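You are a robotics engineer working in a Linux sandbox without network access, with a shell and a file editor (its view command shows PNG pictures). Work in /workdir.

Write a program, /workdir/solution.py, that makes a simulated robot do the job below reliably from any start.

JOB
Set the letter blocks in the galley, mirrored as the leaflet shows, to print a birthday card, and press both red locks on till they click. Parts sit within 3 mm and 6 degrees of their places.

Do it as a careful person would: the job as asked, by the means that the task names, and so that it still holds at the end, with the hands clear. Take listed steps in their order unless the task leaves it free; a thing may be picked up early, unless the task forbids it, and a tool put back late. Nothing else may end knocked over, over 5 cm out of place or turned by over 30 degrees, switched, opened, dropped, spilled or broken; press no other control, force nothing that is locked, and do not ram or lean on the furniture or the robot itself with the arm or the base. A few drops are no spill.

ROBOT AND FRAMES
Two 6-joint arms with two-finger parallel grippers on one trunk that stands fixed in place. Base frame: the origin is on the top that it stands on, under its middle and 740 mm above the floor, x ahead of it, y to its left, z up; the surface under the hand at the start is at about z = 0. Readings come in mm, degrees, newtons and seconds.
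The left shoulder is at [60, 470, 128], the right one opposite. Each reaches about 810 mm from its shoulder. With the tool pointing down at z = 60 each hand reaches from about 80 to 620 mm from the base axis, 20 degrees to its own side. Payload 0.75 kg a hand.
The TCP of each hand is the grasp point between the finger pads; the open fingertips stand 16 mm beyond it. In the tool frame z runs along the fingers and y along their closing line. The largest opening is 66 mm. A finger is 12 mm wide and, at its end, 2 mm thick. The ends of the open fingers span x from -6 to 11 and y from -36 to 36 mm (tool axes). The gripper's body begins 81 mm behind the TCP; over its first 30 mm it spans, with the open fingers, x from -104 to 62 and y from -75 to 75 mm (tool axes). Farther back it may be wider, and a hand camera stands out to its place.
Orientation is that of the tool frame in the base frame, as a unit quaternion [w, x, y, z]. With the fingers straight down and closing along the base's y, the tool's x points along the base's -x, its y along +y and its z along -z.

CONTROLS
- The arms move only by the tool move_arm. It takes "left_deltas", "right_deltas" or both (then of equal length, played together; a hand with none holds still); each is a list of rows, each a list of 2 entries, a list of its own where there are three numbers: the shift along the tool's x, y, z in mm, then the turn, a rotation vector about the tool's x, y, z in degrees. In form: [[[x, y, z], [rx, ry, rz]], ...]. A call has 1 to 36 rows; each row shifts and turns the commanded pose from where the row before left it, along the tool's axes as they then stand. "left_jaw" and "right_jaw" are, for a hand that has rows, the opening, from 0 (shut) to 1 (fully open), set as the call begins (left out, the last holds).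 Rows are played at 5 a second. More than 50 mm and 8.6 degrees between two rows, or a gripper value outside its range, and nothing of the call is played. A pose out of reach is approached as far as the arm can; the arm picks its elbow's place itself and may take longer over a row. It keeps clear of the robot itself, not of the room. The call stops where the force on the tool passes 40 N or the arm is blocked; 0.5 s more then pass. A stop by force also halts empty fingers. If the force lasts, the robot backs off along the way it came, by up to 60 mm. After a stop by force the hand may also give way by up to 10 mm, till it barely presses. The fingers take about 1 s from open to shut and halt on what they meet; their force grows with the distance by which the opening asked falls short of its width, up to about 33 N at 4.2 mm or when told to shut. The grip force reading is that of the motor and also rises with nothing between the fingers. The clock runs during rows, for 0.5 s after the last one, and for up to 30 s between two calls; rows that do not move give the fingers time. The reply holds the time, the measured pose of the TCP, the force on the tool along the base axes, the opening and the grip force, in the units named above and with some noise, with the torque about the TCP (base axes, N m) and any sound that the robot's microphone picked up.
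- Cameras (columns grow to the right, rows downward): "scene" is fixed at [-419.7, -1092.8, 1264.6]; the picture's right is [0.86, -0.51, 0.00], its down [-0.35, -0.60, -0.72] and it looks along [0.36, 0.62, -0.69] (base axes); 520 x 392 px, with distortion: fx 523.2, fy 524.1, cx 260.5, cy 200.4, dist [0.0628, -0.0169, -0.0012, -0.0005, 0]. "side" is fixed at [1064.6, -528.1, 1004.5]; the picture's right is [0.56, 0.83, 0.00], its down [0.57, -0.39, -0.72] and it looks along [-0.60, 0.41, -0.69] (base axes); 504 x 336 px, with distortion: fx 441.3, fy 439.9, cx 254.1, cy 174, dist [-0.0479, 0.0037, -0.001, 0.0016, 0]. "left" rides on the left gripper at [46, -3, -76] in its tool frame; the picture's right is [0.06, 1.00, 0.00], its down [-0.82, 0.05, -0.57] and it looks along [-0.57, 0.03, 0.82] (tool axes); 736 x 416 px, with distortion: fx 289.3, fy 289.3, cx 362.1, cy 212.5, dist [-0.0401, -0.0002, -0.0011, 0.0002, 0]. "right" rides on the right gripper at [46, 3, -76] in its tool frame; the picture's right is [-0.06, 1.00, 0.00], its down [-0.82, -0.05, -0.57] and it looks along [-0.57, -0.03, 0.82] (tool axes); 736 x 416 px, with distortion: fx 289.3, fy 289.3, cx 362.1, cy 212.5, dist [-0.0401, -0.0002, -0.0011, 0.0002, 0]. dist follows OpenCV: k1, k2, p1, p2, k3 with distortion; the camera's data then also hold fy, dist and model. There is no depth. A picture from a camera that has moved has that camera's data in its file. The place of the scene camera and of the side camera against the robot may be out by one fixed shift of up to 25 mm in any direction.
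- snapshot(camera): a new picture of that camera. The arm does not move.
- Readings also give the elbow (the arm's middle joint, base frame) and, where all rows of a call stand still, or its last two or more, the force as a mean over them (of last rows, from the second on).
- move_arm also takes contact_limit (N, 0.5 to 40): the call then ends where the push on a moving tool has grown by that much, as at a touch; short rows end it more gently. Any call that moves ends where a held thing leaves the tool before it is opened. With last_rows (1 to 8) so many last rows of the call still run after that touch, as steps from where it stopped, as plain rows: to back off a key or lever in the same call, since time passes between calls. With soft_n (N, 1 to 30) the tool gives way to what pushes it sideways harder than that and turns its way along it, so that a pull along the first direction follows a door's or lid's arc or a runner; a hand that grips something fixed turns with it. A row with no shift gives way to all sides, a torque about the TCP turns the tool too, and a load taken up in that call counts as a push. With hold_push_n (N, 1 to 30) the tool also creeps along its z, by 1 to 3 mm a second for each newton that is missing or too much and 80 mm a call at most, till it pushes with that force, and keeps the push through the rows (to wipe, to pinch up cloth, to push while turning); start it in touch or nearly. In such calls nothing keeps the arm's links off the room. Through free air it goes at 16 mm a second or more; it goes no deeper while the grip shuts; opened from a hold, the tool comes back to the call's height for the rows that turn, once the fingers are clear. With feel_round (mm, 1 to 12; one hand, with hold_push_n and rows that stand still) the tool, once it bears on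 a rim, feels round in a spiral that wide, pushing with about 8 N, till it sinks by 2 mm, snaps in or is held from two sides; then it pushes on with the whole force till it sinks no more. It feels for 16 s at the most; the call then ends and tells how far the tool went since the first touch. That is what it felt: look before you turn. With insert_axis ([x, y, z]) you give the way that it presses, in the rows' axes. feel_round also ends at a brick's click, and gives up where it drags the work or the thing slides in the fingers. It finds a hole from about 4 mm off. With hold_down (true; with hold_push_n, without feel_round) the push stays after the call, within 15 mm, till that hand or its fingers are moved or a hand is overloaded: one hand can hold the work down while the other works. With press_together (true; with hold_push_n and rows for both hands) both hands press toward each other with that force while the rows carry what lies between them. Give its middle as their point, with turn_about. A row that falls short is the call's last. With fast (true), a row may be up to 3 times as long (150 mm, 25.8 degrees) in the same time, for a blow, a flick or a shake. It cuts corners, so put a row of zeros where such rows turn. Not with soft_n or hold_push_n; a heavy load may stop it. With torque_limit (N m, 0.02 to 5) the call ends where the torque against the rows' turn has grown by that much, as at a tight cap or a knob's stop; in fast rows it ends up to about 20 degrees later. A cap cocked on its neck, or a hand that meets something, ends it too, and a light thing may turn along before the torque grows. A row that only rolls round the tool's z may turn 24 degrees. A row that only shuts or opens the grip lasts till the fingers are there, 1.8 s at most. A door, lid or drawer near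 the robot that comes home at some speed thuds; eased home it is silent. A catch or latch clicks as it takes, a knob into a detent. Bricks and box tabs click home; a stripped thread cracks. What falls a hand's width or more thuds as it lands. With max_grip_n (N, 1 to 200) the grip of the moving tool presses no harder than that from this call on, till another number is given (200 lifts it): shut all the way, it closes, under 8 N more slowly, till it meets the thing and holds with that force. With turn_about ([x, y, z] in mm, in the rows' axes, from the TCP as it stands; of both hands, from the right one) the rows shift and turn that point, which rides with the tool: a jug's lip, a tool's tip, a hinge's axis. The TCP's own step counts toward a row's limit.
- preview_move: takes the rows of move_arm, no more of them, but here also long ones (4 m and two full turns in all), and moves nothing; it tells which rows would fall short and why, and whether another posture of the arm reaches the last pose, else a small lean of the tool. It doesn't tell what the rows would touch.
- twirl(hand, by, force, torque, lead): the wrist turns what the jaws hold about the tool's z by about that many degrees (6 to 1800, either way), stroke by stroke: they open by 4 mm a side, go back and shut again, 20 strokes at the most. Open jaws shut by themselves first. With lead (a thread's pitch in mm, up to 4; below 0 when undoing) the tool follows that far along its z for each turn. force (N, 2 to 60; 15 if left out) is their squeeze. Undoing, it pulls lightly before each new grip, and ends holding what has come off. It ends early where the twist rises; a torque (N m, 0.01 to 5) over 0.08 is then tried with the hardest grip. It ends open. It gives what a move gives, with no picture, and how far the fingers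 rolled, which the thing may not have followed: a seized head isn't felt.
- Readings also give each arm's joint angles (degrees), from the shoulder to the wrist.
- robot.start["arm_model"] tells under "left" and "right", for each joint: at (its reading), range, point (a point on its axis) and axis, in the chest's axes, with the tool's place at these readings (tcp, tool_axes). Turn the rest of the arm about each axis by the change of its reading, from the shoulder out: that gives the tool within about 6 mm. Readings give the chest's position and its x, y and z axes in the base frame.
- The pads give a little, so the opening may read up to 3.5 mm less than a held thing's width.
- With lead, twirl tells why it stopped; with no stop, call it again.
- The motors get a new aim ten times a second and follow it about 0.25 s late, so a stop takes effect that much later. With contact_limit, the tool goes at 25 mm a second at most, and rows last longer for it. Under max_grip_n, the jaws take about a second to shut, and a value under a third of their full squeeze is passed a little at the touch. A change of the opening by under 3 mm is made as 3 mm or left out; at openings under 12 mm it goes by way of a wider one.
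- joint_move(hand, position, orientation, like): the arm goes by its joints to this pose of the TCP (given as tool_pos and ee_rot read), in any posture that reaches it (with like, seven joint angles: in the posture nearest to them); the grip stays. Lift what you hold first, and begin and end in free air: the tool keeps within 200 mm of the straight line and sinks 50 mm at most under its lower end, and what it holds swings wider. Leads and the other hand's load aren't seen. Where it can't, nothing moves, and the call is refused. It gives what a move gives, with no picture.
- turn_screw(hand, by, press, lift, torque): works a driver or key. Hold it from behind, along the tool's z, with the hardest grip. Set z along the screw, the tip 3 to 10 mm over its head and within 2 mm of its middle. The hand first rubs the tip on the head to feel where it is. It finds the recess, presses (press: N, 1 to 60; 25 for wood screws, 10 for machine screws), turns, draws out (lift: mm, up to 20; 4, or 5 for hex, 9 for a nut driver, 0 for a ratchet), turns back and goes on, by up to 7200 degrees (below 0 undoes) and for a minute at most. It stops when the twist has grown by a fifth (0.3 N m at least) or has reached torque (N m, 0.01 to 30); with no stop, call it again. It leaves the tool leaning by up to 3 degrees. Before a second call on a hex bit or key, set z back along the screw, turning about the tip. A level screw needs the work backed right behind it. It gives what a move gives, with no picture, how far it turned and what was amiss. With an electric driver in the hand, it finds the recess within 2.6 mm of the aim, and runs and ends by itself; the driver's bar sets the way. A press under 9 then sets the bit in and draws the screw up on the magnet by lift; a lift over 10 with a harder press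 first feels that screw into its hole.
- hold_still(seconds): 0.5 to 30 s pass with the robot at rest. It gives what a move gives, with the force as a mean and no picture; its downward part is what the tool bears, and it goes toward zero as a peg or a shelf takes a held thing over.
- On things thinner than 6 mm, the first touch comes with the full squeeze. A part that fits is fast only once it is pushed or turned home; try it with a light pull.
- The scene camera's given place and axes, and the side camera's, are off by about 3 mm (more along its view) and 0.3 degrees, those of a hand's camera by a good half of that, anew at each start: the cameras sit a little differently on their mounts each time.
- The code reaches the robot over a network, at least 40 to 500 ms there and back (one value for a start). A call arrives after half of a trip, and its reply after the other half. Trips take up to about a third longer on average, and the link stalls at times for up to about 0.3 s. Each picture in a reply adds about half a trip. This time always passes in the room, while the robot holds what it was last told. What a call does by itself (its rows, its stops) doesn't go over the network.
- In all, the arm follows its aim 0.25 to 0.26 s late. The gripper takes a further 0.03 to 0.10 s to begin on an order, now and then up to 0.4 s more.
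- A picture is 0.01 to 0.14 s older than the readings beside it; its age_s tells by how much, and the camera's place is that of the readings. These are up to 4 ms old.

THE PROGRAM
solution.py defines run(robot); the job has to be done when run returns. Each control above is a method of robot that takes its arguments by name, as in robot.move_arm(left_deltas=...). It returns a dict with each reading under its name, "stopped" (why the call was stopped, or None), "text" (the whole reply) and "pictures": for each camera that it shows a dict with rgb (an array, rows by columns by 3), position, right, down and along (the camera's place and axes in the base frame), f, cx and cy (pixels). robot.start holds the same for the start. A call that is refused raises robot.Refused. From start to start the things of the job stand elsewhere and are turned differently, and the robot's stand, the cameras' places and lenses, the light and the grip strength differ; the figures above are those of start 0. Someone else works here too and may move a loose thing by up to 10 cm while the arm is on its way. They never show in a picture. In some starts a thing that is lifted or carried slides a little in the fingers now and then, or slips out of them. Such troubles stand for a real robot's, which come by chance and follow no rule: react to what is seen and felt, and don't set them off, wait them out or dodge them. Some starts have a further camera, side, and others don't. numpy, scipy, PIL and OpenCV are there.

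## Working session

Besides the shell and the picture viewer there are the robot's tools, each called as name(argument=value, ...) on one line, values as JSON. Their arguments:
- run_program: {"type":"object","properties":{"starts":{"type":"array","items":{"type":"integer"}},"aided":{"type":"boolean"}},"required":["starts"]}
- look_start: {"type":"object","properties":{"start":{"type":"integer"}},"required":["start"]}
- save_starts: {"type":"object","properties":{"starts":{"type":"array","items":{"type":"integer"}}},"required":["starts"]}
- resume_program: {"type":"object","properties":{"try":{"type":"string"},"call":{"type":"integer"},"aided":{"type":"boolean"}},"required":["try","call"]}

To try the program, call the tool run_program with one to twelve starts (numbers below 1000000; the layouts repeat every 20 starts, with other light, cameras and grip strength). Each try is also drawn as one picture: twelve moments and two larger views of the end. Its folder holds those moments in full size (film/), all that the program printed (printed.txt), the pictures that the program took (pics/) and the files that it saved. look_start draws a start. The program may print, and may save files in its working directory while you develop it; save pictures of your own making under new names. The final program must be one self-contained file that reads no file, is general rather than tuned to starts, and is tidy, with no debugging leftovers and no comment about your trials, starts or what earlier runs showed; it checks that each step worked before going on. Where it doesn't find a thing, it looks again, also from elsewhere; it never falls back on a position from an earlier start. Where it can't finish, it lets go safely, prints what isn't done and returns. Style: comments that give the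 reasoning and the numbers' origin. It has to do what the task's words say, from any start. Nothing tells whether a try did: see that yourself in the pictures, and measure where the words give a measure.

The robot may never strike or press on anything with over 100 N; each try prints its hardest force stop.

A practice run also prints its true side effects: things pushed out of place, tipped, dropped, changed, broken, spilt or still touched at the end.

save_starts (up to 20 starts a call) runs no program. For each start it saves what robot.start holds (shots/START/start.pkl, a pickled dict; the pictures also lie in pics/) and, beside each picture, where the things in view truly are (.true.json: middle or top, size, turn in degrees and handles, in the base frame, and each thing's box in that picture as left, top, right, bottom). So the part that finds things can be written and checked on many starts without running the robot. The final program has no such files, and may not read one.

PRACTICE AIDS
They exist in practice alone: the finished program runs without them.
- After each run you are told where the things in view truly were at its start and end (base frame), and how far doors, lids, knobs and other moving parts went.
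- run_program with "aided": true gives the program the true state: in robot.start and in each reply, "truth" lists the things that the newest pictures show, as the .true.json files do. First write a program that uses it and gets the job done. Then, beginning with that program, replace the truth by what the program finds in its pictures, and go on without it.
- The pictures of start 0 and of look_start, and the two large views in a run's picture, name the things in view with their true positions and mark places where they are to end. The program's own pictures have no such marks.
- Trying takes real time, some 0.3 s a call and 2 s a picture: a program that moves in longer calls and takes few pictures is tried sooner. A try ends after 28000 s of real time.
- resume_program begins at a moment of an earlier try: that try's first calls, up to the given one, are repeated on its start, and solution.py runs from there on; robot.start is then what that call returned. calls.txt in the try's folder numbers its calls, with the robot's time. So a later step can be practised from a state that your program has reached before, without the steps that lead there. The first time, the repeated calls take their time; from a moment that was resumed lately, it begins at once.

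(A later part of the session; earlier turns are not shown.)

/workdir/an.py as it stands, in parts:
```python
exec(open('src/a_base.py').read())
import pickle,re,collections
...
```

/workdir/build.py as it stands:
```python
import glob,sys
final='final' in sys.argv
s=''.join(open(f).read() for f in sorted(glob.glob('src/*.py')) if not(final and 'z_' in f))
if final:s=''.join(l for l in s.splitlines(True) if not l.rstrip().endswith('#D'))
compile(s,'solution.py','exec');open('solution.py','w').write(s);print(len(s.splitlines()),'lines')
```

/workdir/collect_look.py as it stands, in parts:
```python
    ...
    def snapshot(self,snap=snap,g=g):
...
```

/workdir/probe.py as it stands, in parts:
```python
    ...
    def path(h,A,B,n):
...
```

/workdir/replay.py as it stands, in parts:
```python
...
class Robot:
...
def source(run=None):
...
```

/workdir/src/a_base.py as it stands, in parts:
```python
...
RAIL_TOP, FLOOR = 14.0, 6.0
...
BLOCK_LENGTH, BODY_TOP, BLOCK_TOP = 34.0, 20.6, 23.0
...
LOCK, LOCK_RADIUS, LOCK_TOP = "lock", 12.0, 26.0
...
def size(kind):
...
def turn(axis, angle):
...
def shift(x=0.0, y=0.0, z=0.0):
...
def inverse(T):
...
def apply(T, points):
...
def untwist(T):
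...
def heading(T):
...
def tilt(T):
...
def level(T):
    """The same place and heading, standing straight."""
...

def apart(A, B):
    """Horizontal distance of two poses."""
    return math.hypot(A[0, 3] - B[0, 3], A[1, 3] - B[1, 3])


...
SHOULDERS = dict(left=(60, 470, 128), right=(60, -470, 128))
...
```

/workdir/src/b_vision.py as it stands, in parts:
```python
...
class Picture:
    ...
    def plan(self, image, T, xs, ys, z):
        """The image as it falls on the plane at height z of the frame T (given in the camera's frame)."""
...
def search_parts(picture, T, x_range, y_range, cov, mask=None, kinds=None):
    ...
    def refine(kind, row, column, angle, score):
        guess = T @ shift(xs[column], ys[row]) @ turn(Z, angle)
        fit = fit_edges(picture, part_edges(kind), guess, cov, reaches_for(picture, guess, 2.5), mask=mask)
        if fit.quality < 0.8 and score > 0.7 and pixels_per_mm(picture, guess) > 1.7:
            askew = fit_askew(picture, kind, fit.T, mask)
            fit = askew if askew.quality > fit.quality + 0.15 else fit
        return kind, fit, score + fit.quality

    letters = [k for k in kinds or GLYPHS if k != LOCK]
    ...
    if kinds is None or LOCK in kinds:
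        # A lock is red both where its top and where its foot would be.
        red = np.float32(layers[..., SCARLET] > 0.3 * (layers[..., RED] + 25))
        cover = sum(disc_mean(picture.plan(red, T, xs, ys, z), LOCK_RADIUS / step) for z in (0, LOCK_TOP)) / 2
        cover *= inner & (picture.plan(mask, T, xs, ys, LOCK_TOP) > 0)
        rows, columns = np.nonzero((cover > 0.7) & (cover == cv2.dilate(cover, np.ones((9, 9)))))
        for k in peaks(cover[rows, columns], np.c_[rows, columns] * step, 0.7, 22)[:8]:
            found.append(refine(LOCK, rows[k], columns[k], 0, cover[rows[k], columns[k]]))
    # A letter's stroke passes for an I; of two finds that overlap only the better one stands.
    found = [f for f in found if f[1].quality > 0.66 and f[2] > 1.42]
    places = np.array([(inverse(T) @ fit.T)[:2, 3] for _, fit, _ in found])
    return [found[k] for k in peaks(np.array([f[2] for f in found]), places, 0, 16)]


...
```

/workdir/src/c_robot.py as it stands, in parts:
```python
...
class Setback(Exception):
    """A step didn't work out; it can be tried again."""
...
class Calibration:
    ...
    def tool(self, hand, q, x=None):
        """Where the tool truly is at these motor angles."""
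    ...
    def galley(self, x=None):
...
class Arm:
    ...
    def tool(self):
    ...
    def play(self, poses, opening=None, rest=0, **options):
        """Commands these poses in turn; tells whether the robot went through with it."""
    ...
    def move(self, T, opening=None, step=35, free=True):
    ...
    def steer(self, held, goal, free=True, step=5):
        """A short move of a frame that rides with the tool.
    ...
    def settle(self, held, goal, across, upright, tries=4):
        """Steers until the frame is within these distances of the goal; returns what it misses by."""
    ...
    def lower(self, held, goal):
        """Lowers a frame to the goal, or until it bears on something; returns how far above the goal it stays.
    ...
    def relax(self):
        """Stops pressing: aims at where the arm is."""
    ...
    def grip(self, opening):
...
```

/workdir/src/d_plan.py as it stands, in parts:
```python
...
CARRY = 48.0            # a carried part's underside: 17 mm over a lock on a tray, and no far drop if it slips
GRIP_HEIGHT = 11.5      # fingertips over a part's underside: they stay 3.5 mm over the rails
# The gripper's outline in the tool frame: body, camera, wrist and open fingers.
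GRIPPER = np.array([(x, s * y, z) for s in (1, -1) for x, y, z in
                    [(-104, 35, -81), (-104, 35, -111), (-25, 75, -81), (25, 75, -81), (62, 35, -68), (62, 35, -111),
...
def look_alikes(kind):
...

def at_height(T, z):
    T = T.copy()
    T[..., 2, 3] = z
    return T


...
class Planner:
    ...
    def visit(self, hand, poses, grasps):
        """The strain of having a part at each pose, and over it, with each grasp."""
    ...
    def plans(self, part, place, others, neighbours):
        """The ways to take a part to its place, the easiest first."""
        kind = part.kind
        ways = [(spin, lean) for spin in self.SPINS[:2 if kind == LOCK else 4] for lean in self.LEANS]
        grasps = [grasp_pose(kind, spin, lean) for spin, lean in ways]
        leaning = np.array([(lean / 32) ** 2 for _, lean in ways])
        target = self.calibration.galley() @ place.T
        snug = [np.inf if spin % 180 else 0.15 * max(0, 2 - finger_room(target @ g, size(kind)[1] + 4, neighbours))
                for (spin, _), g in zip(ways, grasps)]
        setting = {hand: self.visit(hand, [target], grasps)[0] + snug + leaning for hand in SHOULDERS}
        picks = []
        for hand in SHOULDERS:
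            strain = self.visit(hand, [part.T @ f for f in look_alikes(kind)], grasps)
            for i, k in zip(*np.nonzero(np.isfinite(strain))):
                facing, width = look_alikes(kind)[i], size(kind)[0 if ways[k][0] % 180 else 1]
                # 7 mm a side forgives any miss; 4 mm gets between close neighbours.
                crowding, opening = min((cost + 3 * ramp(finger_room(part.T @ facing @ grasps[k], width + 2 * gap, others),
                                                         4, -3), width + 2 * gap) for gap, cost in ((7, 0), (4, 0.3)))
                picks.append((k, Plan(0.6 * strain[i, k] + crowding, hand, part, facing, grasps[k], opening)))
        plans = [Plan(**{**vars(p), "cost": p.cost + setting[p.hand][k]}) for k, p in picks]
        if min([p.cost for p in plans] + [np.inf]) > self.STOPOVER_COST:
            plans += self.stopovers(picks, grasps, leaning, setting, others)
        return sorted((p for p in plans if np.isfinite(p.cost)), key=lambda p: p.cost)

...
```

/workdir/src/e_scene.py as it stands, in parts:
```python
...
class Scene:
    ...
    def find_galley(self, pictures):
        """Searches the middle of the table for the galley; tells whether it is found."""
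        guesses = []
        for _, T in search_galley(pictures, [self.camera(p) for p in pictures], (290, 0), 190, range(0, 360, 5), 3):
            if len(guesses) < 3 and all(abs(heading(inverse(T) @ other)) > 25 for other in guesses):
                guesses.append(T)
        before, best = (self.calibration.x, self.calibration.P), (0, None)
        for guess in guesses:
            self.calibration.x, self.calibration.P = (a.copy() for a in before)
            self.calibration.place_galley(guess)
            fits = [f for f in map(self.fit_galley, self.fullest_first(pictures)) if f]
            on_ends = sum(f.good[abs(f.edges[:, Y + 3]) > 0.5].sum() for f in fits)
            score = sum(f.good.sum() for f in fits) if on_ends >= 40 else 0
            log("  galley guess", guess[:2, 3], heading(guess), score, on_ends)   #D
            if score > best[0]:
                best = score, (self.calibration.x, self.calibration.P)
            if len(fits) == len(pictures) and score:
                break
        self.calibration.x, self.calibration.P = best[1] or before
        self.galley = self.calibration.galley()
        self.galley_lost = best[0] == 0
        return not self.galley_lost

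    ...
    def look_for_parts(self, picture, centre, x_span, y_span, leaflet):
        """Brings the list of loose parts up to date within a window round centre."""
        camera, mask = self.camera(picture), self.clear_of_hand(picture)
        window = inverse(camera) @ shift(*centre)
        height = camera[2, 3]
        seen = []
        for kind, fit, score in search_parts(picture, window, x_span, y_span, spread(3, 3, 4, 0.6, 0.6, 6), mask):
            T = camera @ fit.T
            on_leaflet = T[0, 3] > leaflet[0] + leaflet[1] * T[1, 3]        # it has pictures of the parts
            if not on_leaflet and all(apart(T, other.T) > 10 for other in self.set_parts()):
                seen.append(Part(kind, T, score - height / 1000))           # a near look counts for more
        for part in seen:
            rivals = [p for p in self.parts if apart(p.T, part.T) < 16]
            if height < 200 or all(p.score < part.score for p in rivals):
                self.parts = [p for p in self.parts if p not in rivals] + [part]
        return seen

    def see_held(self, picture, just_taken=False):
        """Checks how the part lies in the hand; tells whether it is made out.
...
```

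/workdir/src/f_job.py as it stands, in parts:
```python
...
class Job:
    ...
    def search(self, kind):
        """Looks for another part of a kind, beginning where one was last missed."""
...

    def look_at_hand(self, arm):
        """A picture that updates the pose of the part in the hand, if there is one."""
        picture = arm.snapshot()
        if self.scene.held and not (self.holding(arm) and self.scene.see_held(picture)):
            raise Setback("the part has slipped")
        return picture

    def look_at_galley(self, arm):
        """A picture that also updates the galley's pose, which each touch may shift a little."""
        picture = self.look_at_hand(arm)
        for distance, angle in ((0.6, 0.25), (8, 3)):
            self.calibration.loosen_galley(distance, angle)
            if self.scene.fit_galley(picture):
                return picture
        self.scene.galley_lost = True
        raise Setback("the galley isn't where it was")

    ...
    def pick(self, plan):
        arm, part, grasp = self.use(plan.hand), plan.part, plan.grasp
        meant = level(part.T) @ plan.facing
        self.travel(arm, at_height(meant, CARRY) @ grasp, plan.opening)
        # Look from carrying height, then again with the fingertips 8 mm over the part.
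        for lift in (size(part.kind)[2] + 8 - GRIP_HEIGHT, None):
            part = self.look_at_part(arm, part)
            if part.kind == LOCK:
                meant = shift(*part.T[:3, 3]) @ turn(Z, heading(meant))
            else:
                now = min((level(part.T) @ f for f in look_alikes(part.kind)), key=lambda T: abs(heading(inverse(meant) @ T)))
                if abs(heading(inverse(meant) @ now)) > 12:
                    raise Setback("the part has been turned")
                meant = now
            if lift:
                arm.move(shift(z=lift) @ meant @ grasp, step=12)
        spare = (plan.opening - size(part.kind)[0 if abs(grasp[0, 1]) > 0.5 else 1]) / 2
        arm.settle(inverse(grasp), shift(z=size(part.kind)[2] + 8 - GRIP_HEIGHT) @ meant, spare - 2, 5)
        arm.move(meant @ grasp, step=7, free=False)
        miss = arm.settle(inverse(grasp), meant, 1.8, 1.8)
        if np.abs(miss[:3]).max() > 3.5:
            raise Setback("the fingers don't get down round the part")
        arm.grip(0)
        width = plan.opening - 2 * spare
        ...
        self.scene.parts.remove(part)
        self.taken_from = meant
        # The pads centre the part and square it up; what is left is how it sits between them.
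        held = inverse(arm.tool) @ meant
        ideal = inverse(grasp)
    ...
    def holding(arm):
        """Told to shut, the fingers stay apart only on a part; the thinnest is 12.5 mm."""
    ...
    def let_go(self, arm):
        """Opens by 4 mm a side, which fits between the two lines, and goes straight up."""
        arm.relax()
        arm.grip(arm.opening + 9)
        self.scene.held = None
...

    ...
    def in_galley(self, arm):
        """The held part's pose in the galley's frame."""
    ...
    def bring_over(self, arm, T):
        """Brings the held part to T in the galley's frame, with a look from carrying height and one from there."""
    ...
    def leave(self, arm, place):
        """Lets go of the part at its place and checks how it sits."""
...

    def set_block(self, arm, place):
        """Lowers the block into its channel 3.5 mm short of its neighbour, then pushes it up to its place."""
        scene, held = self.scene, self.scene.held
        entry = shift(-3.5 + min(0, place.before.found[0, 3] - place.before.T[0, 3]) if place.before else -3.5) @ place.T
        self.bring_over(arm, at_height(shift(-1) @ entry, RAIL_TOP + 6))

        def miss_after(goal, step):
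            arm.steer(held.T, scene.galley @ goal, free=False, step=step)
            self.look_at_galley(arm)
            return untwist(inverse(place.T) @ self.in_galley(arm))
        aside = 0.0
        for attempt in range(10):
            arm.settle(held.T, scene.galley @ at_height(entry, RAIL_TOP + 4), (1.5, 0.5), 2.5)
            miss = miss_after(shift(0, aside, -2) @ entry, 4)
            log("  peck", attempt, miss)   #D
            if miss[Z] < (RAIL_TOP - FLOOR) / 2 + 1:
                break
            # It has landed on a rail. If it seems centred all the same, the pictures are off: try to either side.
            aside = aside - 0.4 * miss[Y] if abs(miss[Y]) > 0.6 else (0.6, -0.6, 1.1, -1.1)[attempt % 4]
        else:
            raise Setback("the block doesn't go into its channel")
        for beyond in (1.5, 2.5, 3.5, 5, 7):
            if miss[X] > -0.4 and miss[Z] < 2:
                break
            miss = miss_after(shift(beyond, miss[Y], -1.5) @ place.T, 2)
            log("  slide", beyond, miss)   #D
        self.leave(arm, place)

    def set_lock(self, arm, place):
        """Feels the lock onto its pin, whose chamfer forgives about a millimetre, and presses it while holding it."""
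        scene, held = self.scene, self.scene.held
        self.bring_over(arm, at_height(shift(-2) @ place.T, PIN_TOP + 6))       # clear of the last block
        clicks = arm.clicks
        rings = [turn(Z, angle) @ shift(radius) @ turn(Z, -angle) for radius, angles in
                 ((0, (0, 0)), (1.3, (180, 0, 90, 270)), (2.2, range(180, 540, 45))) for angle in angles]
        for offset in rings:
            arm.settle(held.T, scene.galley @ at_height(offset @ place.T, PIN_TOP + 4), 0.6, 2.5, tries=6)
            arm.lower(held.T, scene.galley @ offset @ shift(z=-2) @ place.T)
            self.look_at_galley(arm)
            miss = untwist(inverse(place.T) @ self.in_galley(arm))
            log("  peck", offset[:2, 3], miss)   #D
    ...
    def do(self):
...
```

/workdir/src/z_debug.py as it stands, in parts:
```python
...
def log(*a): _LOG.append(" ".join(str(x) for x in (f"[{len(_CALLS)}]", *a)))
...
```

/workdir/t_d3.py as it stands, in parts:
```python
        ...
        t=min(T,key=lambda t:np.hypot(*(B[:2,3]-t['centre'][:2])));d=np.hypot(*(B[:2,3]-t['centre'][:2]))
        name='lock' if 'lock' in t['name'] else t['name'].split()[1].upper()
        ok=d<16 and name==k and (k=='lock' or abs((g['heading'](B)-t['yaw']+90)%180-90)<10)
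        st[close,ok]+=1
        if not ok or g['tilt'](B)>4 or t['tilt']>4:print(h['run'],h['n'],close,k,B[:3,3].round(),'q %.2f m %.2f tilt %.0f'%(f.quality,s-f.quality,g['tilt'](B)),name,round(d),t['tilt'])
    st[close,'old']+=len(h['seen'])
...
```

```bash
cd /workdir; sed -i "s/name='lock' if 'lock' in t\['name'\]/name='lock' if 'line' in t['name']/; s/ok=d<16/ok=d<19/; s/if not ok or g\['tilt'\](B)>4 or t\['tilt'\]>4:print/if not ok or (g['tilt'](B)>4) != (t['tilt']>4):print/" t_d3.py
python3 - <<'E'
s=open('/workdir/src/b_vision.py').read()
s=s.replace("f[1].quality > 0.66 and f[2] > 1.42","f[1].quality > 0.6 and f[2] > 1.42")
open('/workdir/src/b_vision.py','w').write(s)
E
python3 t_d3.py 0 > v/o0.txt & python3 t_d3.py 1 > v/o1.txt; wait; tail -n 15 v/o0.txt v/o1.txt
```

```text
==> v/o0.txt <==
013_start0 7 False I [380. 257.   7.] q 0.68 m 0.74 tilt 0 Y 16 0
013_start9 248 True I [ 245. -266.    5.] q 0.63 m 0.80 tilt 0 H 5 0
Counter({(np.False_, True): 148, (np.False_, 'old'): 115, (True, True): 82, (True, 'old'): 68, (np.False_, False): 1, (True, False): 1}) 94.32858848571777

==> v/o1.txt <==
013_start0 61 False I [ 287. -402.    4.] q 0.61 m 0.84 tilt 0 H 3 0
013_start0 675 False I [253. 344.   4.] q 0.73 m 0.80 tilt 0 T 10 0
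013_start7 67 False I [ 384. -190.    6.] q 0.77 m 0.66 tilt 0 B 8 0
Counter({(np.False_, True): 152, (np.False_, 'old'): 128, (True, True): 74, (True, 'old'): 62, (np.False_, False): 3}) 94.68154287338257
```

```bash
cd /workdir; python3 - <<'E'
def edit(f,*pairs):
    s=open(f).read()
    for a,b in zip(pairs[::2],pairs[1::2]):
        assert s.count(a)==1,(f,a,s.count(a))
        s=s.replace(a,b)
    open(f,'w').write(s)
open('ed.py','w').write('''def edit(f,*pairs):
    f='/workdir/src/'+f;s=open(f).read()
    for a,b in zip(pairs[::2],pairs[1::2]):
        assert s.count(a)==1,(f,a,s.count(a))
        s=s.replace(a,b)
    open(f,'w').write(s)
def swap(f,a,b,new):
    f='/workdir/src/'+f;s=open(f).read();assert s.count(a)==1,a
    i=s.index(a);j=s.index(b,i+1) if b else len(s)
    open(f,'w').write(s[:i]+new+s[j:])
''')
E
python3 - <<'E'
import sys;sys.path.insert(0,'/workdir')
from ed import *
edit('b_vision.py',"        return kind, fit, score + fit.quality\n","        return kind, fit, score + fit.quality - 0.1 * (kind == \"I\")      # any letter's stroke passes for an I\n",
"    # A letter's stroke passes for an I; of two finds that overlap only the better one stands.\n","    # Of two finds that overlap only the better one stands.\n")
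edit('e_scene.py',"            if height < 200 or all(p.score < part.score for p in rivals):","            if all(p.score < part.score or (p.kind == part.kind and height < 200) for p in rivals):")
edit('d_plan.py',"GRIP_HEIGHT = 11.5      # fingertips over a part's underside: they stay 3.5 mm over the rails\n",
"GRIP_HEIGHT = 11.5      # fingertips over a part's underside: they stay 3.5 mm over the rails\nSLANT = 7.0             # of a block going into its channel: one end leads by 4 mm, and it still has 0.8 mm of play\n",
"def at_height(T, z):",'''def slant(hand, place, galley):
    """A part's lean on its way in. A block's low end is towards the shoulder, as a sinking arm strays outwards."""
    towards = np.sign(apply(inverse(galley @ place.T), SHOULDERS[hand])[Y])
    return turn(X, 0 if place.kind == LOCK else -towards * SLANT)


def at_height(T, z):''',
'''        target = self.calibration.galley() @ place.T
''','''        galley = self.calibration.galley()
        target = galley @ place.T
''',
"self.visit(hand, [target], grasps)[0] + snug + leaning for hand in SHOULDERS}","self.visit(hand, [target @ slant(hand, place, galley)], grasps)[0] + snug + leaning\n                   for hand in SHOULDERS}")
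edit('a_base.py','''def apart(A, B):''','''def settled(T):
    """A measured pose without a tilt that is too slight to be real."""
    return level(T) if tilt(T) < 5 else T


def apart(A, B):''')
swap('f_job.py','    def look_at_hand','    def look_at_galley','''    def look_at_hand(self, arm, just_taken=False):
        """A picture that updates the pose of the part in the hand, if there is one."""
        picture = arm.snapshot()
        if self.scene.held and not (self.holding(arm) and self.scene.see_held(picture, just_taken)):
            raise Setback("the part has slipped")
        return picture

''')
edit('f_job.py',"        meant = level(part.T) @ plan.facing\n","        meant = settled(part.T) @ plan.facing\n",
"now = min((level(part.T) @ f for f in look_alikes(part.kind)), key=lambda T: abs(heading(inverse(meant) @ T)))",
"now = min((settled(part.T) @ f for f in look_alikes(part.kind)), key=lambda T: abs(heading(inverse(meant) @ T)))",
"arm.move(shift(z=lift) @ meant @ grasp, step=12)","arm.move(meant @ shift(z=lift) @ grasp, step=12)",
"arm.settle(inverse(grasp), shift(z=size(part.kind)[2] + 8 - GRIP_HEIGHT) @ meant, spare - 2, 5)","arm.settle(inverse(grasp), meant @ shift(z=size(part.kind)[2] + 8 - GRIP_HEIGHT), spare - 2, 5)",
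"        self.taken_from = meant\n","        self.taken_from = level(meant)\n",
'''        self.look_at_hand(arm)
        log("  in hand"''','''        self.look_at_hand(arm, just_taken=True)
        log("  in hand"''',
'''        """Opens by 4 mm a side, which fits between the two lines, and goes straight up."""
        arm.relax()
        arm.grip(arm.opening + 9)''','''        """Opens by 6 mm a side, which fits between the two lines, and goes straight up."""
        arm.relax()
        arm.grip(arm.opening + 13)      # the pads were squeezed by a millimetre''')
swap('f_job.py','    def set_block','    def set_lock','''    def set_block(self, arm, place):
        """Puts the block into its channel 3.5 mm short of its neighbour, then pushes it up to its place.

        The arm strays by more than the 1.5 mm of play. So the block goes in on a slant: its low end dips into
        the channel with room to spare, and is moved up to the wall, where the high end drops off its rail."""
        scene, held = self.scene, self.scene.held
        lean = slant(arm.hand, place, scene.galley)
        low_side, dip = -np.sign(lean[Z, Y]), abs(lean[Z, Y]) * BLOCK_LENGTH / 2
        seat = shift(z=dip) @ place.T
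        entry = shift(-3.5 + min(0, place.before.found[0, 3] - place.before.T[0, 3]) if place.before else -3.5) @ seat
        self.bring_over(arm, at_height(shift(-1, -3 * low_side) @ entry, RAIL_TOP + dip + 6) @ lean)

        def frame():
            return held.T @ inverse(lean)

        def miss():
            return untwist(inverse(seat) @ self.in_galley(arm) @ inverse(lean))
        # Over the seat, the block is at 8 mm with its low end on a rail, at 4 mm with its high end, else in.
        for aside in (3, 4, 3, 5):
            over = shift(0, -aside * low_side) @ entry
            arm.settle(frame(), scene.galley @ at_height(over, RAIL_TOP + dip + 4), 1.5, 2.5)
            arm.lower(frame(), scene.galley @ shift(z=3) @ over)
            log("  dipped", aside, low_side, miss())   #D
            for beyond in (0.5, 2, 3.5, 5, 6.5):
                if not 2.5 < miss()[Z] < 7:
                    break
                arm.steer(frame(), scene.galley @ shift(0, beyond * low_side, -1) @ entry, free=False, step=3)
                log("  swept", beyond, miss())   #D
            arm.relax()
            self.look_at_galley(arm)
            log("  peck", miss())   #D
            if miss()[Z] < 3 and abs(miss()[Y]) < 1.5:
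                break
        else:
            raise Setback("the block doesn't go into its channel")
        before = scene.galley
        for beyond in (1.5, 2.5, 3.5, 5, 7):
            if miss()[X] > -0.3 or (inverse(before) @ scene.galley)[X, 3] > 1:        # there, or pushing the galley along
                break
            arm.steer(frame(), scene.galley @ shift(beyond, miss()[Y], -1) @ seat, free=False, step=2)
            self.look_at_galley(arm)
            log("  slide", beyond, miss(), (inverse(before) @ scene.galley)[:2, 3])   #D
        self.leave(arm, place)

''')
E
python3 build.py; cat > brief.sh <<'E'
grep -E "SETBACK|STOPPED|TEXT|REFUSED|MOVED|NOT SET|clicked" runs/$1/log.txt | cut -c1-${2:-120} | head -${3:-25}
E
cat > pecks.py <<'E'
import sys,re
for run in sys.argv[1:]:
    line=run
    for l in open(f'runs/{run}/log.txt'):
        w=l.split()
        if '==' in l: print(line[:220]); line=w[0]+w[2][:1]+re.search('(left|right)',l).group(1)[0]+': '
        elif w[1] in('peck','slide','dipped','swept','set') and 'nan' not in l:
            k=[m.start() for m in re.finditer(r'\[',l)][2 if w[1]=='peck' and l.count('[')>2 else 1];v=[float(x) for x in re.findall(r'-?\d+\.?\d*',l[k:])]
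            if w[1]=='set':
                if '|' not in line: line+='| %.1f %.1f %.1f'%tuple(v[:3])
            else: line+=dict(peck='P',slide='s',dipped='d',swept='w')[w[1]]+('(%.1f) '%v[0] if w[1]=='slide' else '(%.1f %.1f) '%tuple(v[1:3]) if w[1]!='peck' else '(%.1f %.1f %.1f) '%tuple(v[:3]))
        elif 'SETBACK' in l: line+=' !'+' '.join(w[2:])
    print(line[:220])
E
```

```text
1745 lines
```

run_program(starts=[20,27], aided=true)

```text
start 20: the program ran to its end; ended at 1049 s after 807 calls; force stops 0; side effects: none; picture: runs/014_start20/film.png
truly, at the start (base frame, mm): type galley middle [269.0, -50.0, 10.0], turned 154.0 degrees; letter h block middle [257.0, 177.0, 17.0], turned 24.0 degrees; letter a block middle [329.0, 327.0, 17.0], turned 25.0 degrees; letter p block middle [386.0, -256.0, 17.0], turned 109.0 degrees; letter p block middle [290.0, -224.0, 17.0], turned -146.0 degrees; letter y block middle [298.0, 247.0, 17.0], turned 8.0 degrees; letter b block middle [298.0, -309.0, 17.0], turned 178.0 degrees; letter i block middle [397.0, -350.0, 17.0], turned 94.0 degrees; letter r block middle [457.0, 365.0, 12.0], turned 100.0 degrees; letter t block middle [254.0, 355.0, 17.0], turned -114.0 degrees; letter h block middle [289.0, -404.0, 17.0], turned 108.0 degrees; letter d block middle [346.0, -386.0, 17.0], turned 107.0 degrees; letter a block middle [328.0, 160.0, 17.0], turned 150.0 degrees; letter y block middle [394.0, 265.0, 17.0], turned -132.0 degrees; line lock middle [455.0, 114.0, 13.0], turned 52.0 degrees; line lock middle [243.0, -343.0, 18.0], turned 150.0 degrees
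truly, at the end (base frame, mm): type galley middle [269.0, -50.0, 10.0], turned 154.0 degrees; letter h block middle [200.0, -48.0, 18.0], turned 154.0 degrees; letter a block middle [319.0, -42.0, 18.0], turned 154.0 degrees; letter p block middle [247.0, -72.0, 18.0], turned 154.0 degrees; letter p block middle [267.0, -82.0, 18.0], turned 154.0 degrees; letter y block middle [290.0, -92.0, 18.0], turned 154.0 degrees; letter b block middle [197.0, 18.0, 18.0], turned 154.0 degrees; letter i block middle [213.0, 10.0, 18.0], turned 154.0 degrees; letter r block middle [230.0, 2.0, 18.0], turned 154.0 degrees; letter t block middle [251.0, -8.0, 18.0], turned 154.0 degrees; letter h block middle [272.0, -19.0, 18.0], turned 154.0 degrees; letter d block middle [295.0, -31.0, 18.0], turned 154.0 degrees; letter a block middle [224.0, -60.0, 18.0], turned 154.0 degrees; letter y block middle [344.0, -54.0, 18.0], turned 154.0 degrees; line lock middle [368.0, -67.0, 19.0], turned 20.0 degrees; line lock middle [314.0, -105.0, 19.0], turned -64.0 degrees
Both words are set and both locks have clicked.
0 setbacks

start 27: the program ran to its end; ended at 809 s after 686 calls; force stops 0; side effects: none; picture: runs/014_start27/film.png
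truly, at the start (base frame, mm): type galley middle [298.0, -17.0, 10.0], turned -34.0 degrees; letter h block middle [457.0, 195.0, 12.0], turned 48.0 degrees; letter a block middle [252.0, 252.0, 17.0], turned 123.0 degrees; letter p block middle [408.0, -351.0, 17.0], turned 89.0 degrees; letter p block middle [324.0, -216.0, 17.0], turned 84.0 degrees; letter y block middle [274.0, 172.0, 17.0], turned 9.0 degrees; letter b block middle [385.0, -198.0, 17.0], turned 23.0 degrees; letter i block middle [348.0, -257.0, 17.0], turned 95.0 degrees; letter r block middle [323.0, 294.0, 17.0], turned -179.0 degrees; letter t block middle [246.0, 320.0, 17.0], turned 157.0 degrees; letter h block middle [288.0, -396.0, 17.0], turned -166.0 degrees; letter d block middle [350.0, -362.0, 17.0], turned -31.0 degrees; letter a block middle [401.0, 202.0, 17.0], turned 157.0 degrees; letter y block middle [340.0, 186.0, 17.0], turned 66.0 degrees; line lock middle [324.0, 361.0, 18.0], turned 10.0 degrees; line lock middle [293.0, -289.0, 18.0], turned 178.0 degrees
truly, at the end (base frame, mm): type galley middle [298.0, -19.0, 10.0], turned -34.0 degrees; letter h block middle [291.0, -49.0, 18.0], turned -34.0 degrees; letter a block middle [344.0, -15.0, 18.0], turned -34.0 degrees; letter p block middle [322.0, -1.0, 18.0], turned -34.0 degrees; letter p block middle [304.0, 12.0, 18.0], turned -34.0 degrees; letter y block middle [283.0, 26.0, 18.0], turned -34.0 degrees; letter b block middle [361.0, -96.0, 18.0], turned -34.0 degrees; letter i block middle [346.0, -86.0, 18.0], turned -34.0 degrees; letter r block middle [330.0, -76.0, 18.0], turned -34.0 degrees; letter t block middle [311.0, -62.0, 18.0], turned -34.0 degrees; letter h block middle [366.0, -30.0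, 18.0], turned 146.0 degrees; letter d block middle [270.0, -35.0, 18.0], turned -34.0 degrees; letter a block middle [248.0, -20.0, 18.0], turned -34.0 degrees; letter y block middle [225.0, -5.0, 18.0], turned -34.0 degrees; line lock middle [260.0, 41.0, 19.0], turned -21.0 degrees; line lock middle [202.0, 10.0, 19.0], turned 145.0 degrees
Both words are set and both locks have clicked.
0 setbacks
```

```bash
cd /workdir; ls runs | tail -4; python3 pecks.py 014_start20 014_start27; for r in 014_start20 014_start27; do sh brief.sh $r; done
```

```text
013_start7
013_start9
014_start20
014_start27
014_start20
[104]Hl: d(3.9 4.7) w(3.9 4.9) w(1.6 1.0) P(-3.3 0.6 1.1) s(-0.7) s(-0.1) | -0.3 -0.3 0.7
[139]Al: d(5.2 4.2) w(4.7 4.3) w(1.5 3.8) w(0.0 1.6) P(-3.0 0.1 1.6) s(-1.6) s(0.1) | -1.0 -0.2 0.9
[172]Pr: d(-4.0 5.2) w(-3.3 4.8) w(-2.8 4.8) w(-0.7 4.6) w(0.2 4.1) w(2.1 2.4) P(-1.8 -0.1 2.4) s(-0.6) s(-0.2) | -0.1 0.2 0.6
[209]Pr: d(-4.3 4.4) w(-4.4 4.3) w(-2.0 4.2) w(-1.3 3.7) w(-0.3 2.7) w(-0.4 2.3) P(-3.6 -0.2 2.4) s(-0.8) s(-1.0) s(-0.5) s(0.4) | 0.2 0.2 1.0
[249]Yl: d(4.9 5.0) w(3.4 4.6) w(1.9 2.3) P(-2.2 0.5 2.5) s(-1.1) s(-1.0) s(0.1) | 0.2 -0.1 0.2
[286]Br: d(-4.2 5.4) w(-3.8 5.4) w(-3.0 4.9) w(-1.6 4.8) w(0.6 4.6) w(1.6 0.8) P(-0.0 -0.3 1.1) | -0.4 -0.3 1.1
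[318]Ir: d(-5.6 5.1) w(-4.3 5.3) w(-2.9 4.9) w(-0.3 3.0) w(-0.6 1.5) P(-5.2 -0.1 2.7) s(-0.3) | -1.4 0.4 0.6
[349]Rl: d(3.9 5.0) w(3.7 4.6) w(2.5 4.6) w(1.5 1.5) P(-5.7 0.6 1.4) s(-2.0) s(-1.5) s(0.0) | -0.4 -0.0 0.5
[388]Tl: d(3.6 5.2) w(3.6 5.0) w(1.9 1.1) P(-3.2 0.4 1.2) s(-1.8) s(-0.2) | -0.2 -0.3 0.6
[420]Hr: d(-4.2 5.5) w(-5.0 5.2) w(-3.5 5.3) w(-2.5 5.0) w(-0.1 4.8) w(2.4 3.3) P(-0.7 -0.9 4.2) d(-6.3 5.8) w(-3.8 5.3) w(-1.5 4.9) w(0.1 5.0) w(1.9 3.3) w(2.0 2.9) P(-1.0 -0.5 3.1) d(-6.6 5.3) w(-4.0 5.1) w(-0.5 4.9) w
[497]Dr: d(-5.7 5.3) w(-3.8 5.2) w(-2.7 4.7) w(-0.1 4.3) w(2.5 2.8) w(2.1 1.5) P(-0.6 -0.1 1.9) s(1.0) | 0.3 0.2 0.2
[532]Al: d(4.3 4.5) w(3.6 4.0) w(2.2 0.4) P(-0.7 0.3 0.4) s(-1.0) s(-0.7) s(1.2) | 1.2 0.1 0.1
[568]Yl: d(4.1 4.5) w(3.2 4.3) w(1.6 1.6) P(-1.8 0.9 1.4) s(-0.1) | -0.5 -0.2 0.5
[606]tr: P(2.5 -3.8 14.4) P(2.6 -3.3 14.4) P(1.2 -1.4 13.4) P(2.8 -3.6 13.9) P(2.5 -2.5 13.6) P(2.2 -4.4 13.8) P(-0.3 -2.9 14.0) P(0.7 -4.1 14.0) P(2.2 -7.0 13.9) P(2.7 -4.7 13.7) P(3.0 -3.2 13.6) P(3.1 -2.4 13.6) P(0.4 
[760]tl: P(-0.9 0.0 0.4) | 1.8 0.1 1.5
014_start27
[76]Hr: d(6.2 5.7) w(4.3 5.8) w(3.8 5.5) w(0.6 2.4) P(-2.7 0.3 1.8) s(-0.1) | -0.5 -0.6 1.4
[107]Al: d(-4.3 4.7) w(-2.7 5.0) w(-2.5 4.5) w(-0.3 4.6) w(0.8 1.6) P(-5.0 -0.4 1.4) s(0.2) | -0.2 -0.5 0.8
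[141]Pr: d(5.0 4.8) w(3.5 4.7) w(0.4 2.5) P(-3.3 0.2 2.8) s(-0.3) | 0.2 -0.2 0.7
[173]Pr: d(3.5 5.2) w(3.2 4.6) w(0.3 1.8) P(-1.7 0.6 2.0) s(-0.3) s(-0.1) | -0.1 -0.2 1.6
[205]Yl: d(-3.3 5.5) w(-3.3 5.7) w(-3.1 5.8) w(-2.3 5.7) w(-2.2 5.4) w(-1.3 5.5) P(-1.7 -1.4 5.5) d(-5.0 5.4) w(-3.4 5.3) w(-3.2 5.4) w(-2.7 4.9) w(-2.7 5.0) w(0.5 3.0) P(-3.8 -0.2 3.1) d(-3.6 5.1) w(-3.3 5.2) w(-3.3 5.1
[282]Br: d(5.1 5.3) w(4.9 4.9) w(1.4 4.7) w(0.2 3.3) w(0.6 2.0) P(-2.7 0.8 2.3) s(0.0) | -0.4 0.0 1.4
[316]Ir: d(2.6 0.5) P(-4.2 0.4 0.4) s(-2.0) s(-1.9) s(-0.6) s(-0.1) | 0.0 -0.1 0.7
[353]Rl: d(-4.0 5.9) w(-4.1 5.8) w(-0.5 5.6) w(-0.8 5.3) w(0.6 2.8) w(0.5 1.3) P(-4.1 -0.5 1.4) s(0.1) | 0.0 -0.5 0.7
[387]Tl: d(-4.6 5.1) w(-4.2 5.0) w(-1.9 4.8) w(-1.3 4.6) w(1.4 2.2) P(-4.4 -0.5 1.8) s(0.5) | -0.0 0.3 0.7
[419]Hl: d(-4.8 5.0) w(-2.6 4.7) w(-2.5 4.6) w(0.4 0.0) P(-4.2 -0.2 0.4) s(1.4) | 1.0 0.1 1.3
[451]Dr: d(2.8 5.1) w(2.8 4.7) w(0.6 2.0) P(-2.8 0.1 1.9) s(-0.5) s(-0.1) | 0.5 -0.3 1.2
[484]Al: d(-4.4 4.8) w(-5.0 4.9) w(-2.4 4.9) w(-2.3 4.8) w(0.9 1.2) P(-4.5 -0.2 1.2) s(1.4) | 0.7 -0.1 0.7
[518]Yl: d(-3.5 4.7) w(-3.4 5.0) w(-3.0 4.7) w(-1.4 4.9) w(-0.8 4.5) w(-0.8 4.0) P(-3.0 -0.6 3.9) d(-5.5 4.5) w(-4.7 4.3) w(-2.8 4.2) w(-1.9 4.0) w(0.3 0.9) P(-3.6 -0.2 1.3) s(1.4) | 0.9 0.1 1.2
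[571]tl: P(3.1 -1.2 13.2) P(2.4 -1.3 12.9) P(0.3 -0.1 1.8) | -0.5 0.2 1.1
[636]tr: P(0.8 0.2 -0.1) | -0.2 0.1 1.0
[511]     held q 0.20 0.72 [ 0.62  0.03 -3.63 -0.   -2.41  0.03] MOVED
[748] TEXT heard: snap
[750]   clicked True
[790] TEXT heard: snap
[792]   clicked True
[222]     held q 0.14 0.92 [-1.12 -0.13 -0.92 -0.    0.69  0.  ] MOVED
[532]     held q 0.58 0.84 [-0.11 -0.   -2.34 -0.01  0.21  0.01] MOVED
[621] TEXT heard: snap
[623]   clicked True
[667] TEXT heard: snap
[669]   clicked True
```

View /workdir/runs/014_start20/film.png

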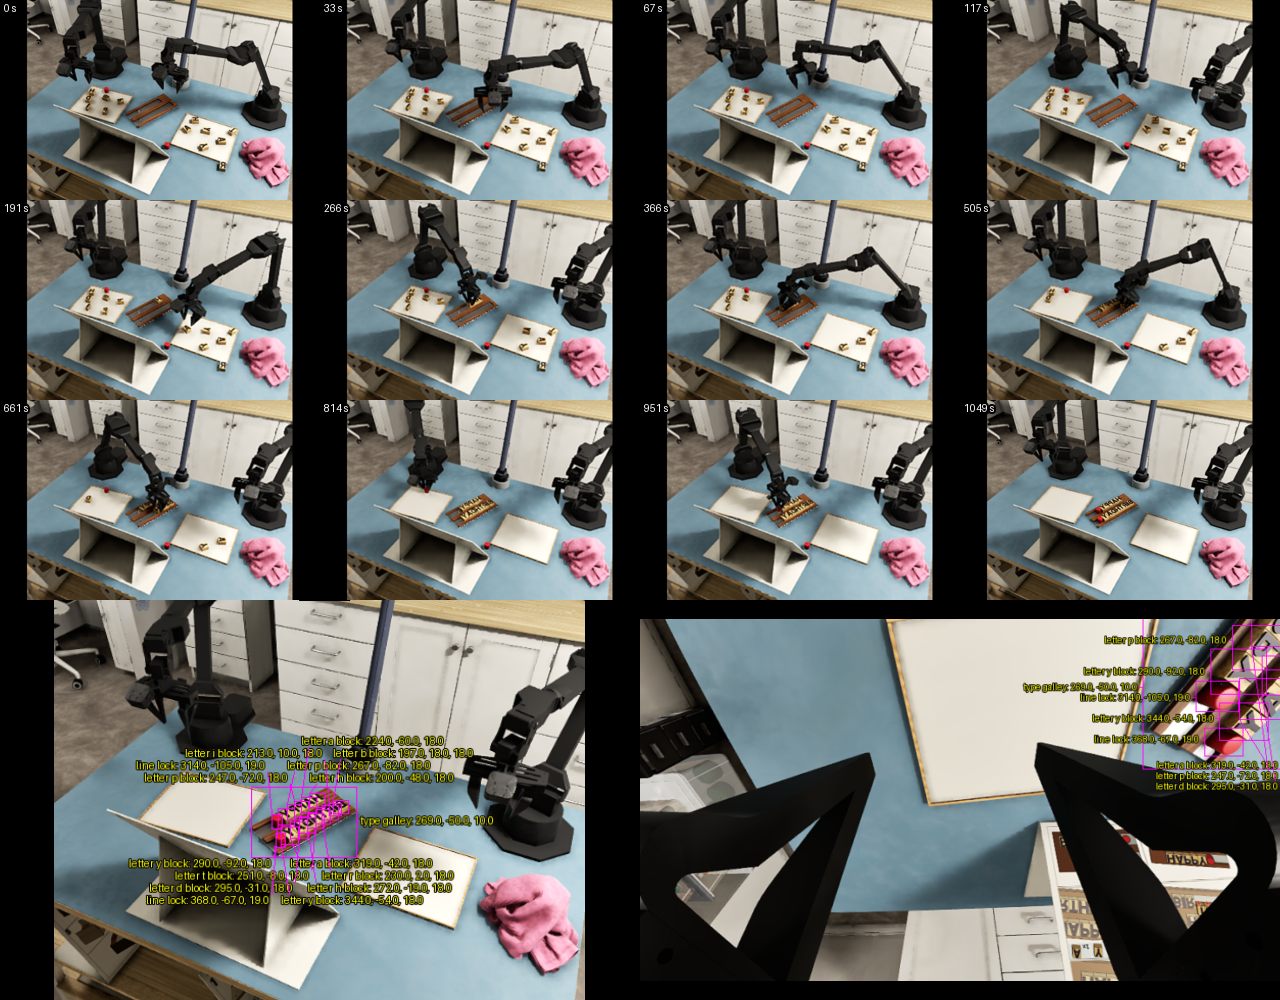

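```bash
cd /workdir; cat > trace.py <<'E'
from replay import *
run,a,b=sys.argv[1],int(sys.argv[2]),int(sys.argv[3])
g=source(run);g['log']=lambda *x:(print('   ',*x) if a<=len(g['_CALLS'])<=b and not x[0].startswith('    ') else 0)
J=[];old=g['Arm'].follow
def follow(self,path,*ar,**k):
    q0=self.q.copy();r=old(self,path,*ar,**k);n=len(g['_CALLS']);job=J[0]
    if a<=n<=b and job.scene.held:
        def at(q):
            T=g['inverse'](job.scene.galley)@job.calibration.tool(self.hand,q)@job.scene.held.T
            return T[:3,3]-min((p.T for p in job.scene.places if p.found is None),key=lambda P:g['apart'](P,T))[:3,3]
        print(n,'want',at(path[-1]).round(1),'got',at(self.q).round(1),'dq',(path[-1]-q0).round(2),'err',(self.q-path[-1]).round(2))
    return r
g['Arm'].follow=follow
r=Robot(run,b+1);job=g['Job'](g['_Spy'](r));J.append(job)
try:job.do()
except End:pass
print({h:(x.q.round(),x.bias) for h,x in job.arms.items()})
E
python3 trace.py 014_start20 620 662 | cut -c1-190
```

```text
620 want [-2.  0. 20.] got [-2.1 -0.2 20. ] dq [-0.2  -1.18  2.55 -0.41 -3.96  0.03] err [-0.08 -0.02 -0.03  0.14 -0.01 -0.14]
622 want [ 0.  0. 18.] got [-1.7  2.5 15.2] dq [ 0.   -0.2   0.   -0.18  0.37  0.12] err [-0.24 -0.03  0.54 -0.04 -0.29 -0.18]
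623 want [ 0.  0. 18.] got [ 0.1  0.7 15.4] dq [ 0.    0.37  0.    0.55 -0.4  -0.27] err [ 0.02 -0.38 -0.07 -0.04  0.12 -0.19]
624 want [ 0.  0. 18.] got [ 0.1 -1.2 17.5] dq [ 0.    0.34  0.    0.   -0.03  0.22] err [-0.05 -0.13 -0.1   0.19 -0.21 -0.25]
625 want [ 0.   0.  17.5] got [-0.2  1.2 17.5] dq [ 0.    0.    0.   -0.07  0.3   0.14] err [ 0.01  0.02  0.04 -0.12  0.23  0.31]
626 want [ 0.   0.  17.5] got [-0.2  0.7 17.6] dq [ 0.    0.    0.    0.1  -0.28 -0.29] err [-0.01  0.01 -0.   -0.07  0.18  0.15]
627 want [ 0.   0.  17.6] got [-0.2  0.5 17.7] dq [ 0.    0.    0.    0.1  -0.18 -0.18] err [-0.01  0.04  0.04 -0.06  0.07  0.26]
628 want [-0.  -0.  12.7] got [ 0.1 -1.3 14.6] dq [ 0.   -0.64  0.    0.09 -0.41 -0.29] err [-0.02  0.22 -0.04  0.11 -0.16 -0.06]
629 want [0.  0.  9.6] got [ 0.  -1.4 14.6] dq [ 0.   -0.64  0.   -0.07  0.01  0.02] err [ 0.01  0.55 -0.15  0.03  0.16 -0.1 ]
630 want [-0.   0.   6.6] got [ 0.1 -2.  14.6] dq [ 0.   -1.02  0.   -0.06 -0.16  0.13] err [ 0.02  0.92 -0.17  0.05  0.23  0.26]
      peck [0. 0.] [ 2.49 -3.84 14.39  0.23 -1.12 -0.22]
632 want [ 0.  0. 18.] got [-0.3  2.2 14.7] dq [ 0.    0.45  0.   -0.83  1.09  0.13] err [-0.17 -0.15  0.43  0.2  -0.2  -0.05]
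633 want [ 0.  0. 18.] got [-0.1 -1.  17.3] dq [ 0.    0.42  0.    0.16 -0.35 -0.27] err [-0.05 -0.16 -0.12  0.14 -0.14 -0.16]
634 want [ 0.   0.  17.3] got [ 0.4 -0.7 17.4] dq [ 0.    0.    0.   -0.02  0.26  0.06] err [-0.    0.05  0.06  0.14 -0.23 -0.12]
635 want [ 0.   0.  17.4] got [ 0.4 -0.6 17.4] dq [ 0.    0.    0.   -0.14  0.16  0.11] err [-0.06 -0.01 -0.01  0.26 -0.12 -0.11]
636 want [ 0.   0.  17.4] got [ 0.2  1.8 17.6] dq [ 0.    0.    0.   -0.14  0.14  0.  ] err [ 0.    0.12  0.15 -0.01  0.26  0.06]
637 want [ 0.   0.  17.6] got [ 0.2  1.2 17.8] dq [ 0.    0.    0.    0.01 -0.45 -0.06] err [-0.01  0.01 -0.03  0.03  0.37 -0.3 ]
638 want [-0.  -0.  12.8] got [ 0.3 -2.1 15. ] dq [ 0.   -0.64  0.   -0.01 -0.62  0.28] err [-0.01  0.21 -0.11  0.2  -0.24 -0.26]
639 want [-0. -0. 10.] got [ 0.4 -1.9 14.4] dq [ 0.46  0.19  1.38 -1.18 -1.57  1.14] err [-0.05  0.46 -0.19  0.29  0.07 -0.43]
640 want [0.  0.  6.4] got [ 0.3 -1.8 14.3] dq [ 0.   -1.02  0.   -0.18 -0.06  0.33] err [ 0.07  0.97 -0.07  0.02  0.16  0.13]
      peck [0. 0.] [ 2.6  -3.32 14.38 -0.45 -0.32  0.04]
642 want [-1.3  0.  18. ] got [-1.6  2.7 15.2] dq [ 0.    0.45  0.   -1.2   0.92  0.55] err [-0.21 -0.09  0.44  0.29 -0.08  0.09]
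643 want [-1.3  0.  18. ] got [-1.1 -0.3 18. ] dq [ 0.    0.36  0.    0.18 -0.49 -0.49] err [-0.04  0.05  0.09  0.15 -0.18  0.1 ]
644 want [-1.3 -0.  13. ] got [-1.1  0.1 13.9] dq [ 0.   -0.64  0.   -0.07 -0.23 -0.17] err [ 0.08  0.01 -0.18 -0.12  0.32 -0.29]
645 want [-1.3 -0.   8.9] got [-1.2  0.3 13.7] dq [ 0.   -0.64  0.   -0.05 -0.35  0.44] err [-0.01  0.65  0.06  0.05  0.3  -0.2 ]
646 want [-1.3 -0.   5.7] got [-1.1  0.2 13.6] dq [ 0.   -1.02  0.   -0.02 -0.59  0.18] err [-0.03  0.92 -0.16  0.11  0.78 -0.24]
      peck [-1.3  0. ] [ 1.17 -1.44 13.4   0.32  0.01  0.18]
648 want [ 1.3 -0.  18. ] got [-1.3  2.9 15.7] dq [ 0.    0.58  0.   -0.01  0.64  0.18] err [-0.34  0.01  0.49 -0.09 -0.14 -0.19]
649 want [ 1.3  0.  18. ] got [ 0.6  1.9 16.4] dq [ 0.    0.3   0.    0.82 -0.49 -0.46] err [-0.   -0.3  -0.15 -0.26  0.55 -0.15]
650 want [ 1.3  0.  18. ] got [ 0.5  1.5 17.4] dq [ 0.    0.2   0.    0.26 -0.36  0.15] err [-0.15 -0.09 -0.03  0.05  0.35 -0.21]
651 want [ 1.3  0.  17.4] got [ 0.8  0.6 17.7] dq [ 0.    0.    0.    0.27 -0.35 -0.07] err [-0.04  0.   -0.06 -0.07  0.23  0.05]
652 want [ 1.3 -0.  12.7] got [ 0.7 -1.7 15.2] dq [ 0.   -0.64  0.    0.17 -0.43 -0.14] err [-0.08  0.25 -0.11  0.07 -0.14 -0.37]
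653 want [ 1.3  0.  10.2] got [ 0.6 -0.5 13.9] dq [ 0.   -0.64  0.    0.11  0.13  0.2 ] err [-0.05  0.56  0.14 -0.07 -0.1   0.06]
654 want [1.3 0.  8.9] got [ 0.8 -1.6 13.9] dq [ 0.   -0.64  0.    0.17 -0.17 -0.16] err [-0.18  0.62 -0.03  0.31 -0.05 -0.57]
655 want [ 1.3 -0.   5.9] got [ 0.6 -1.6 13.9] dq [ 0.8  -0.4   1.04 -1.69 -1.46  1.8 ] err [-0.09  0.66 -0.59  0.08  0.84 -0.16]
      peck [1.3 0. ] [ 2.81 -3.58 13.91 -0.38 -0.26  0.02]
657 want [-0.   1.3 18. ] got [-1.   3.2 16.4] dq [ 0.    0.51  0.   -0.95  1.38  0.42] err [-0.25  0.07  0.44  0.18 -0.22  0.06]
658 want [ 0.   1.3 18. ] got [ 0.2  1.6 17. ] dq [ 0.    0.21  0.    0.35 -0.35 -0.53] err [ 0.02 -0.23 -0.16  0.    0.22 -0.08]
659 want [ 0.   1.3 12. ] got [-0.2 -1.6 15.2] dq [ 0.   -0.64  0.   -0.04 -0.38  0.11] err [ 0.02  0.44  0.05  0.   -0.59  0.19]
660 want [ 0.   1.3 10.2] got [ 0.2 -0.6 13.6] dq [ 0.   -0.64  0.   -0.04  0.41 -0.15] err [-0.01  0.34 -0.16  0.15 -0.05 -0.41]
661 want [0.  1.3 8.6] got [ 0.2 -0.7 13.5] dq [ 0.   -0.64  0.   -0.12  0.16  0.39] err [ 0.02  0.55 -0.13  0.09 -0.01  0.01]
662 want [0.  1.3 5.5] got [ 0.2 -0.8 13.5] dq [ 0.   -1.03  0.   -0.13 -0.03  0.04] err [ 0.08  0.88 -0.24 -0.06  0.31  0.02]
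{'left': (array([-17., 102., 103.,  -5.,  90., -21.]), array([ 0.06,  0.13, -0.02,  0.05, -0.07, -0.03])), 'right': (array([ 57.,  54.,  80.,  -1.,  64., -90.]), array([-0.19,  0.37, -0.29, 
```

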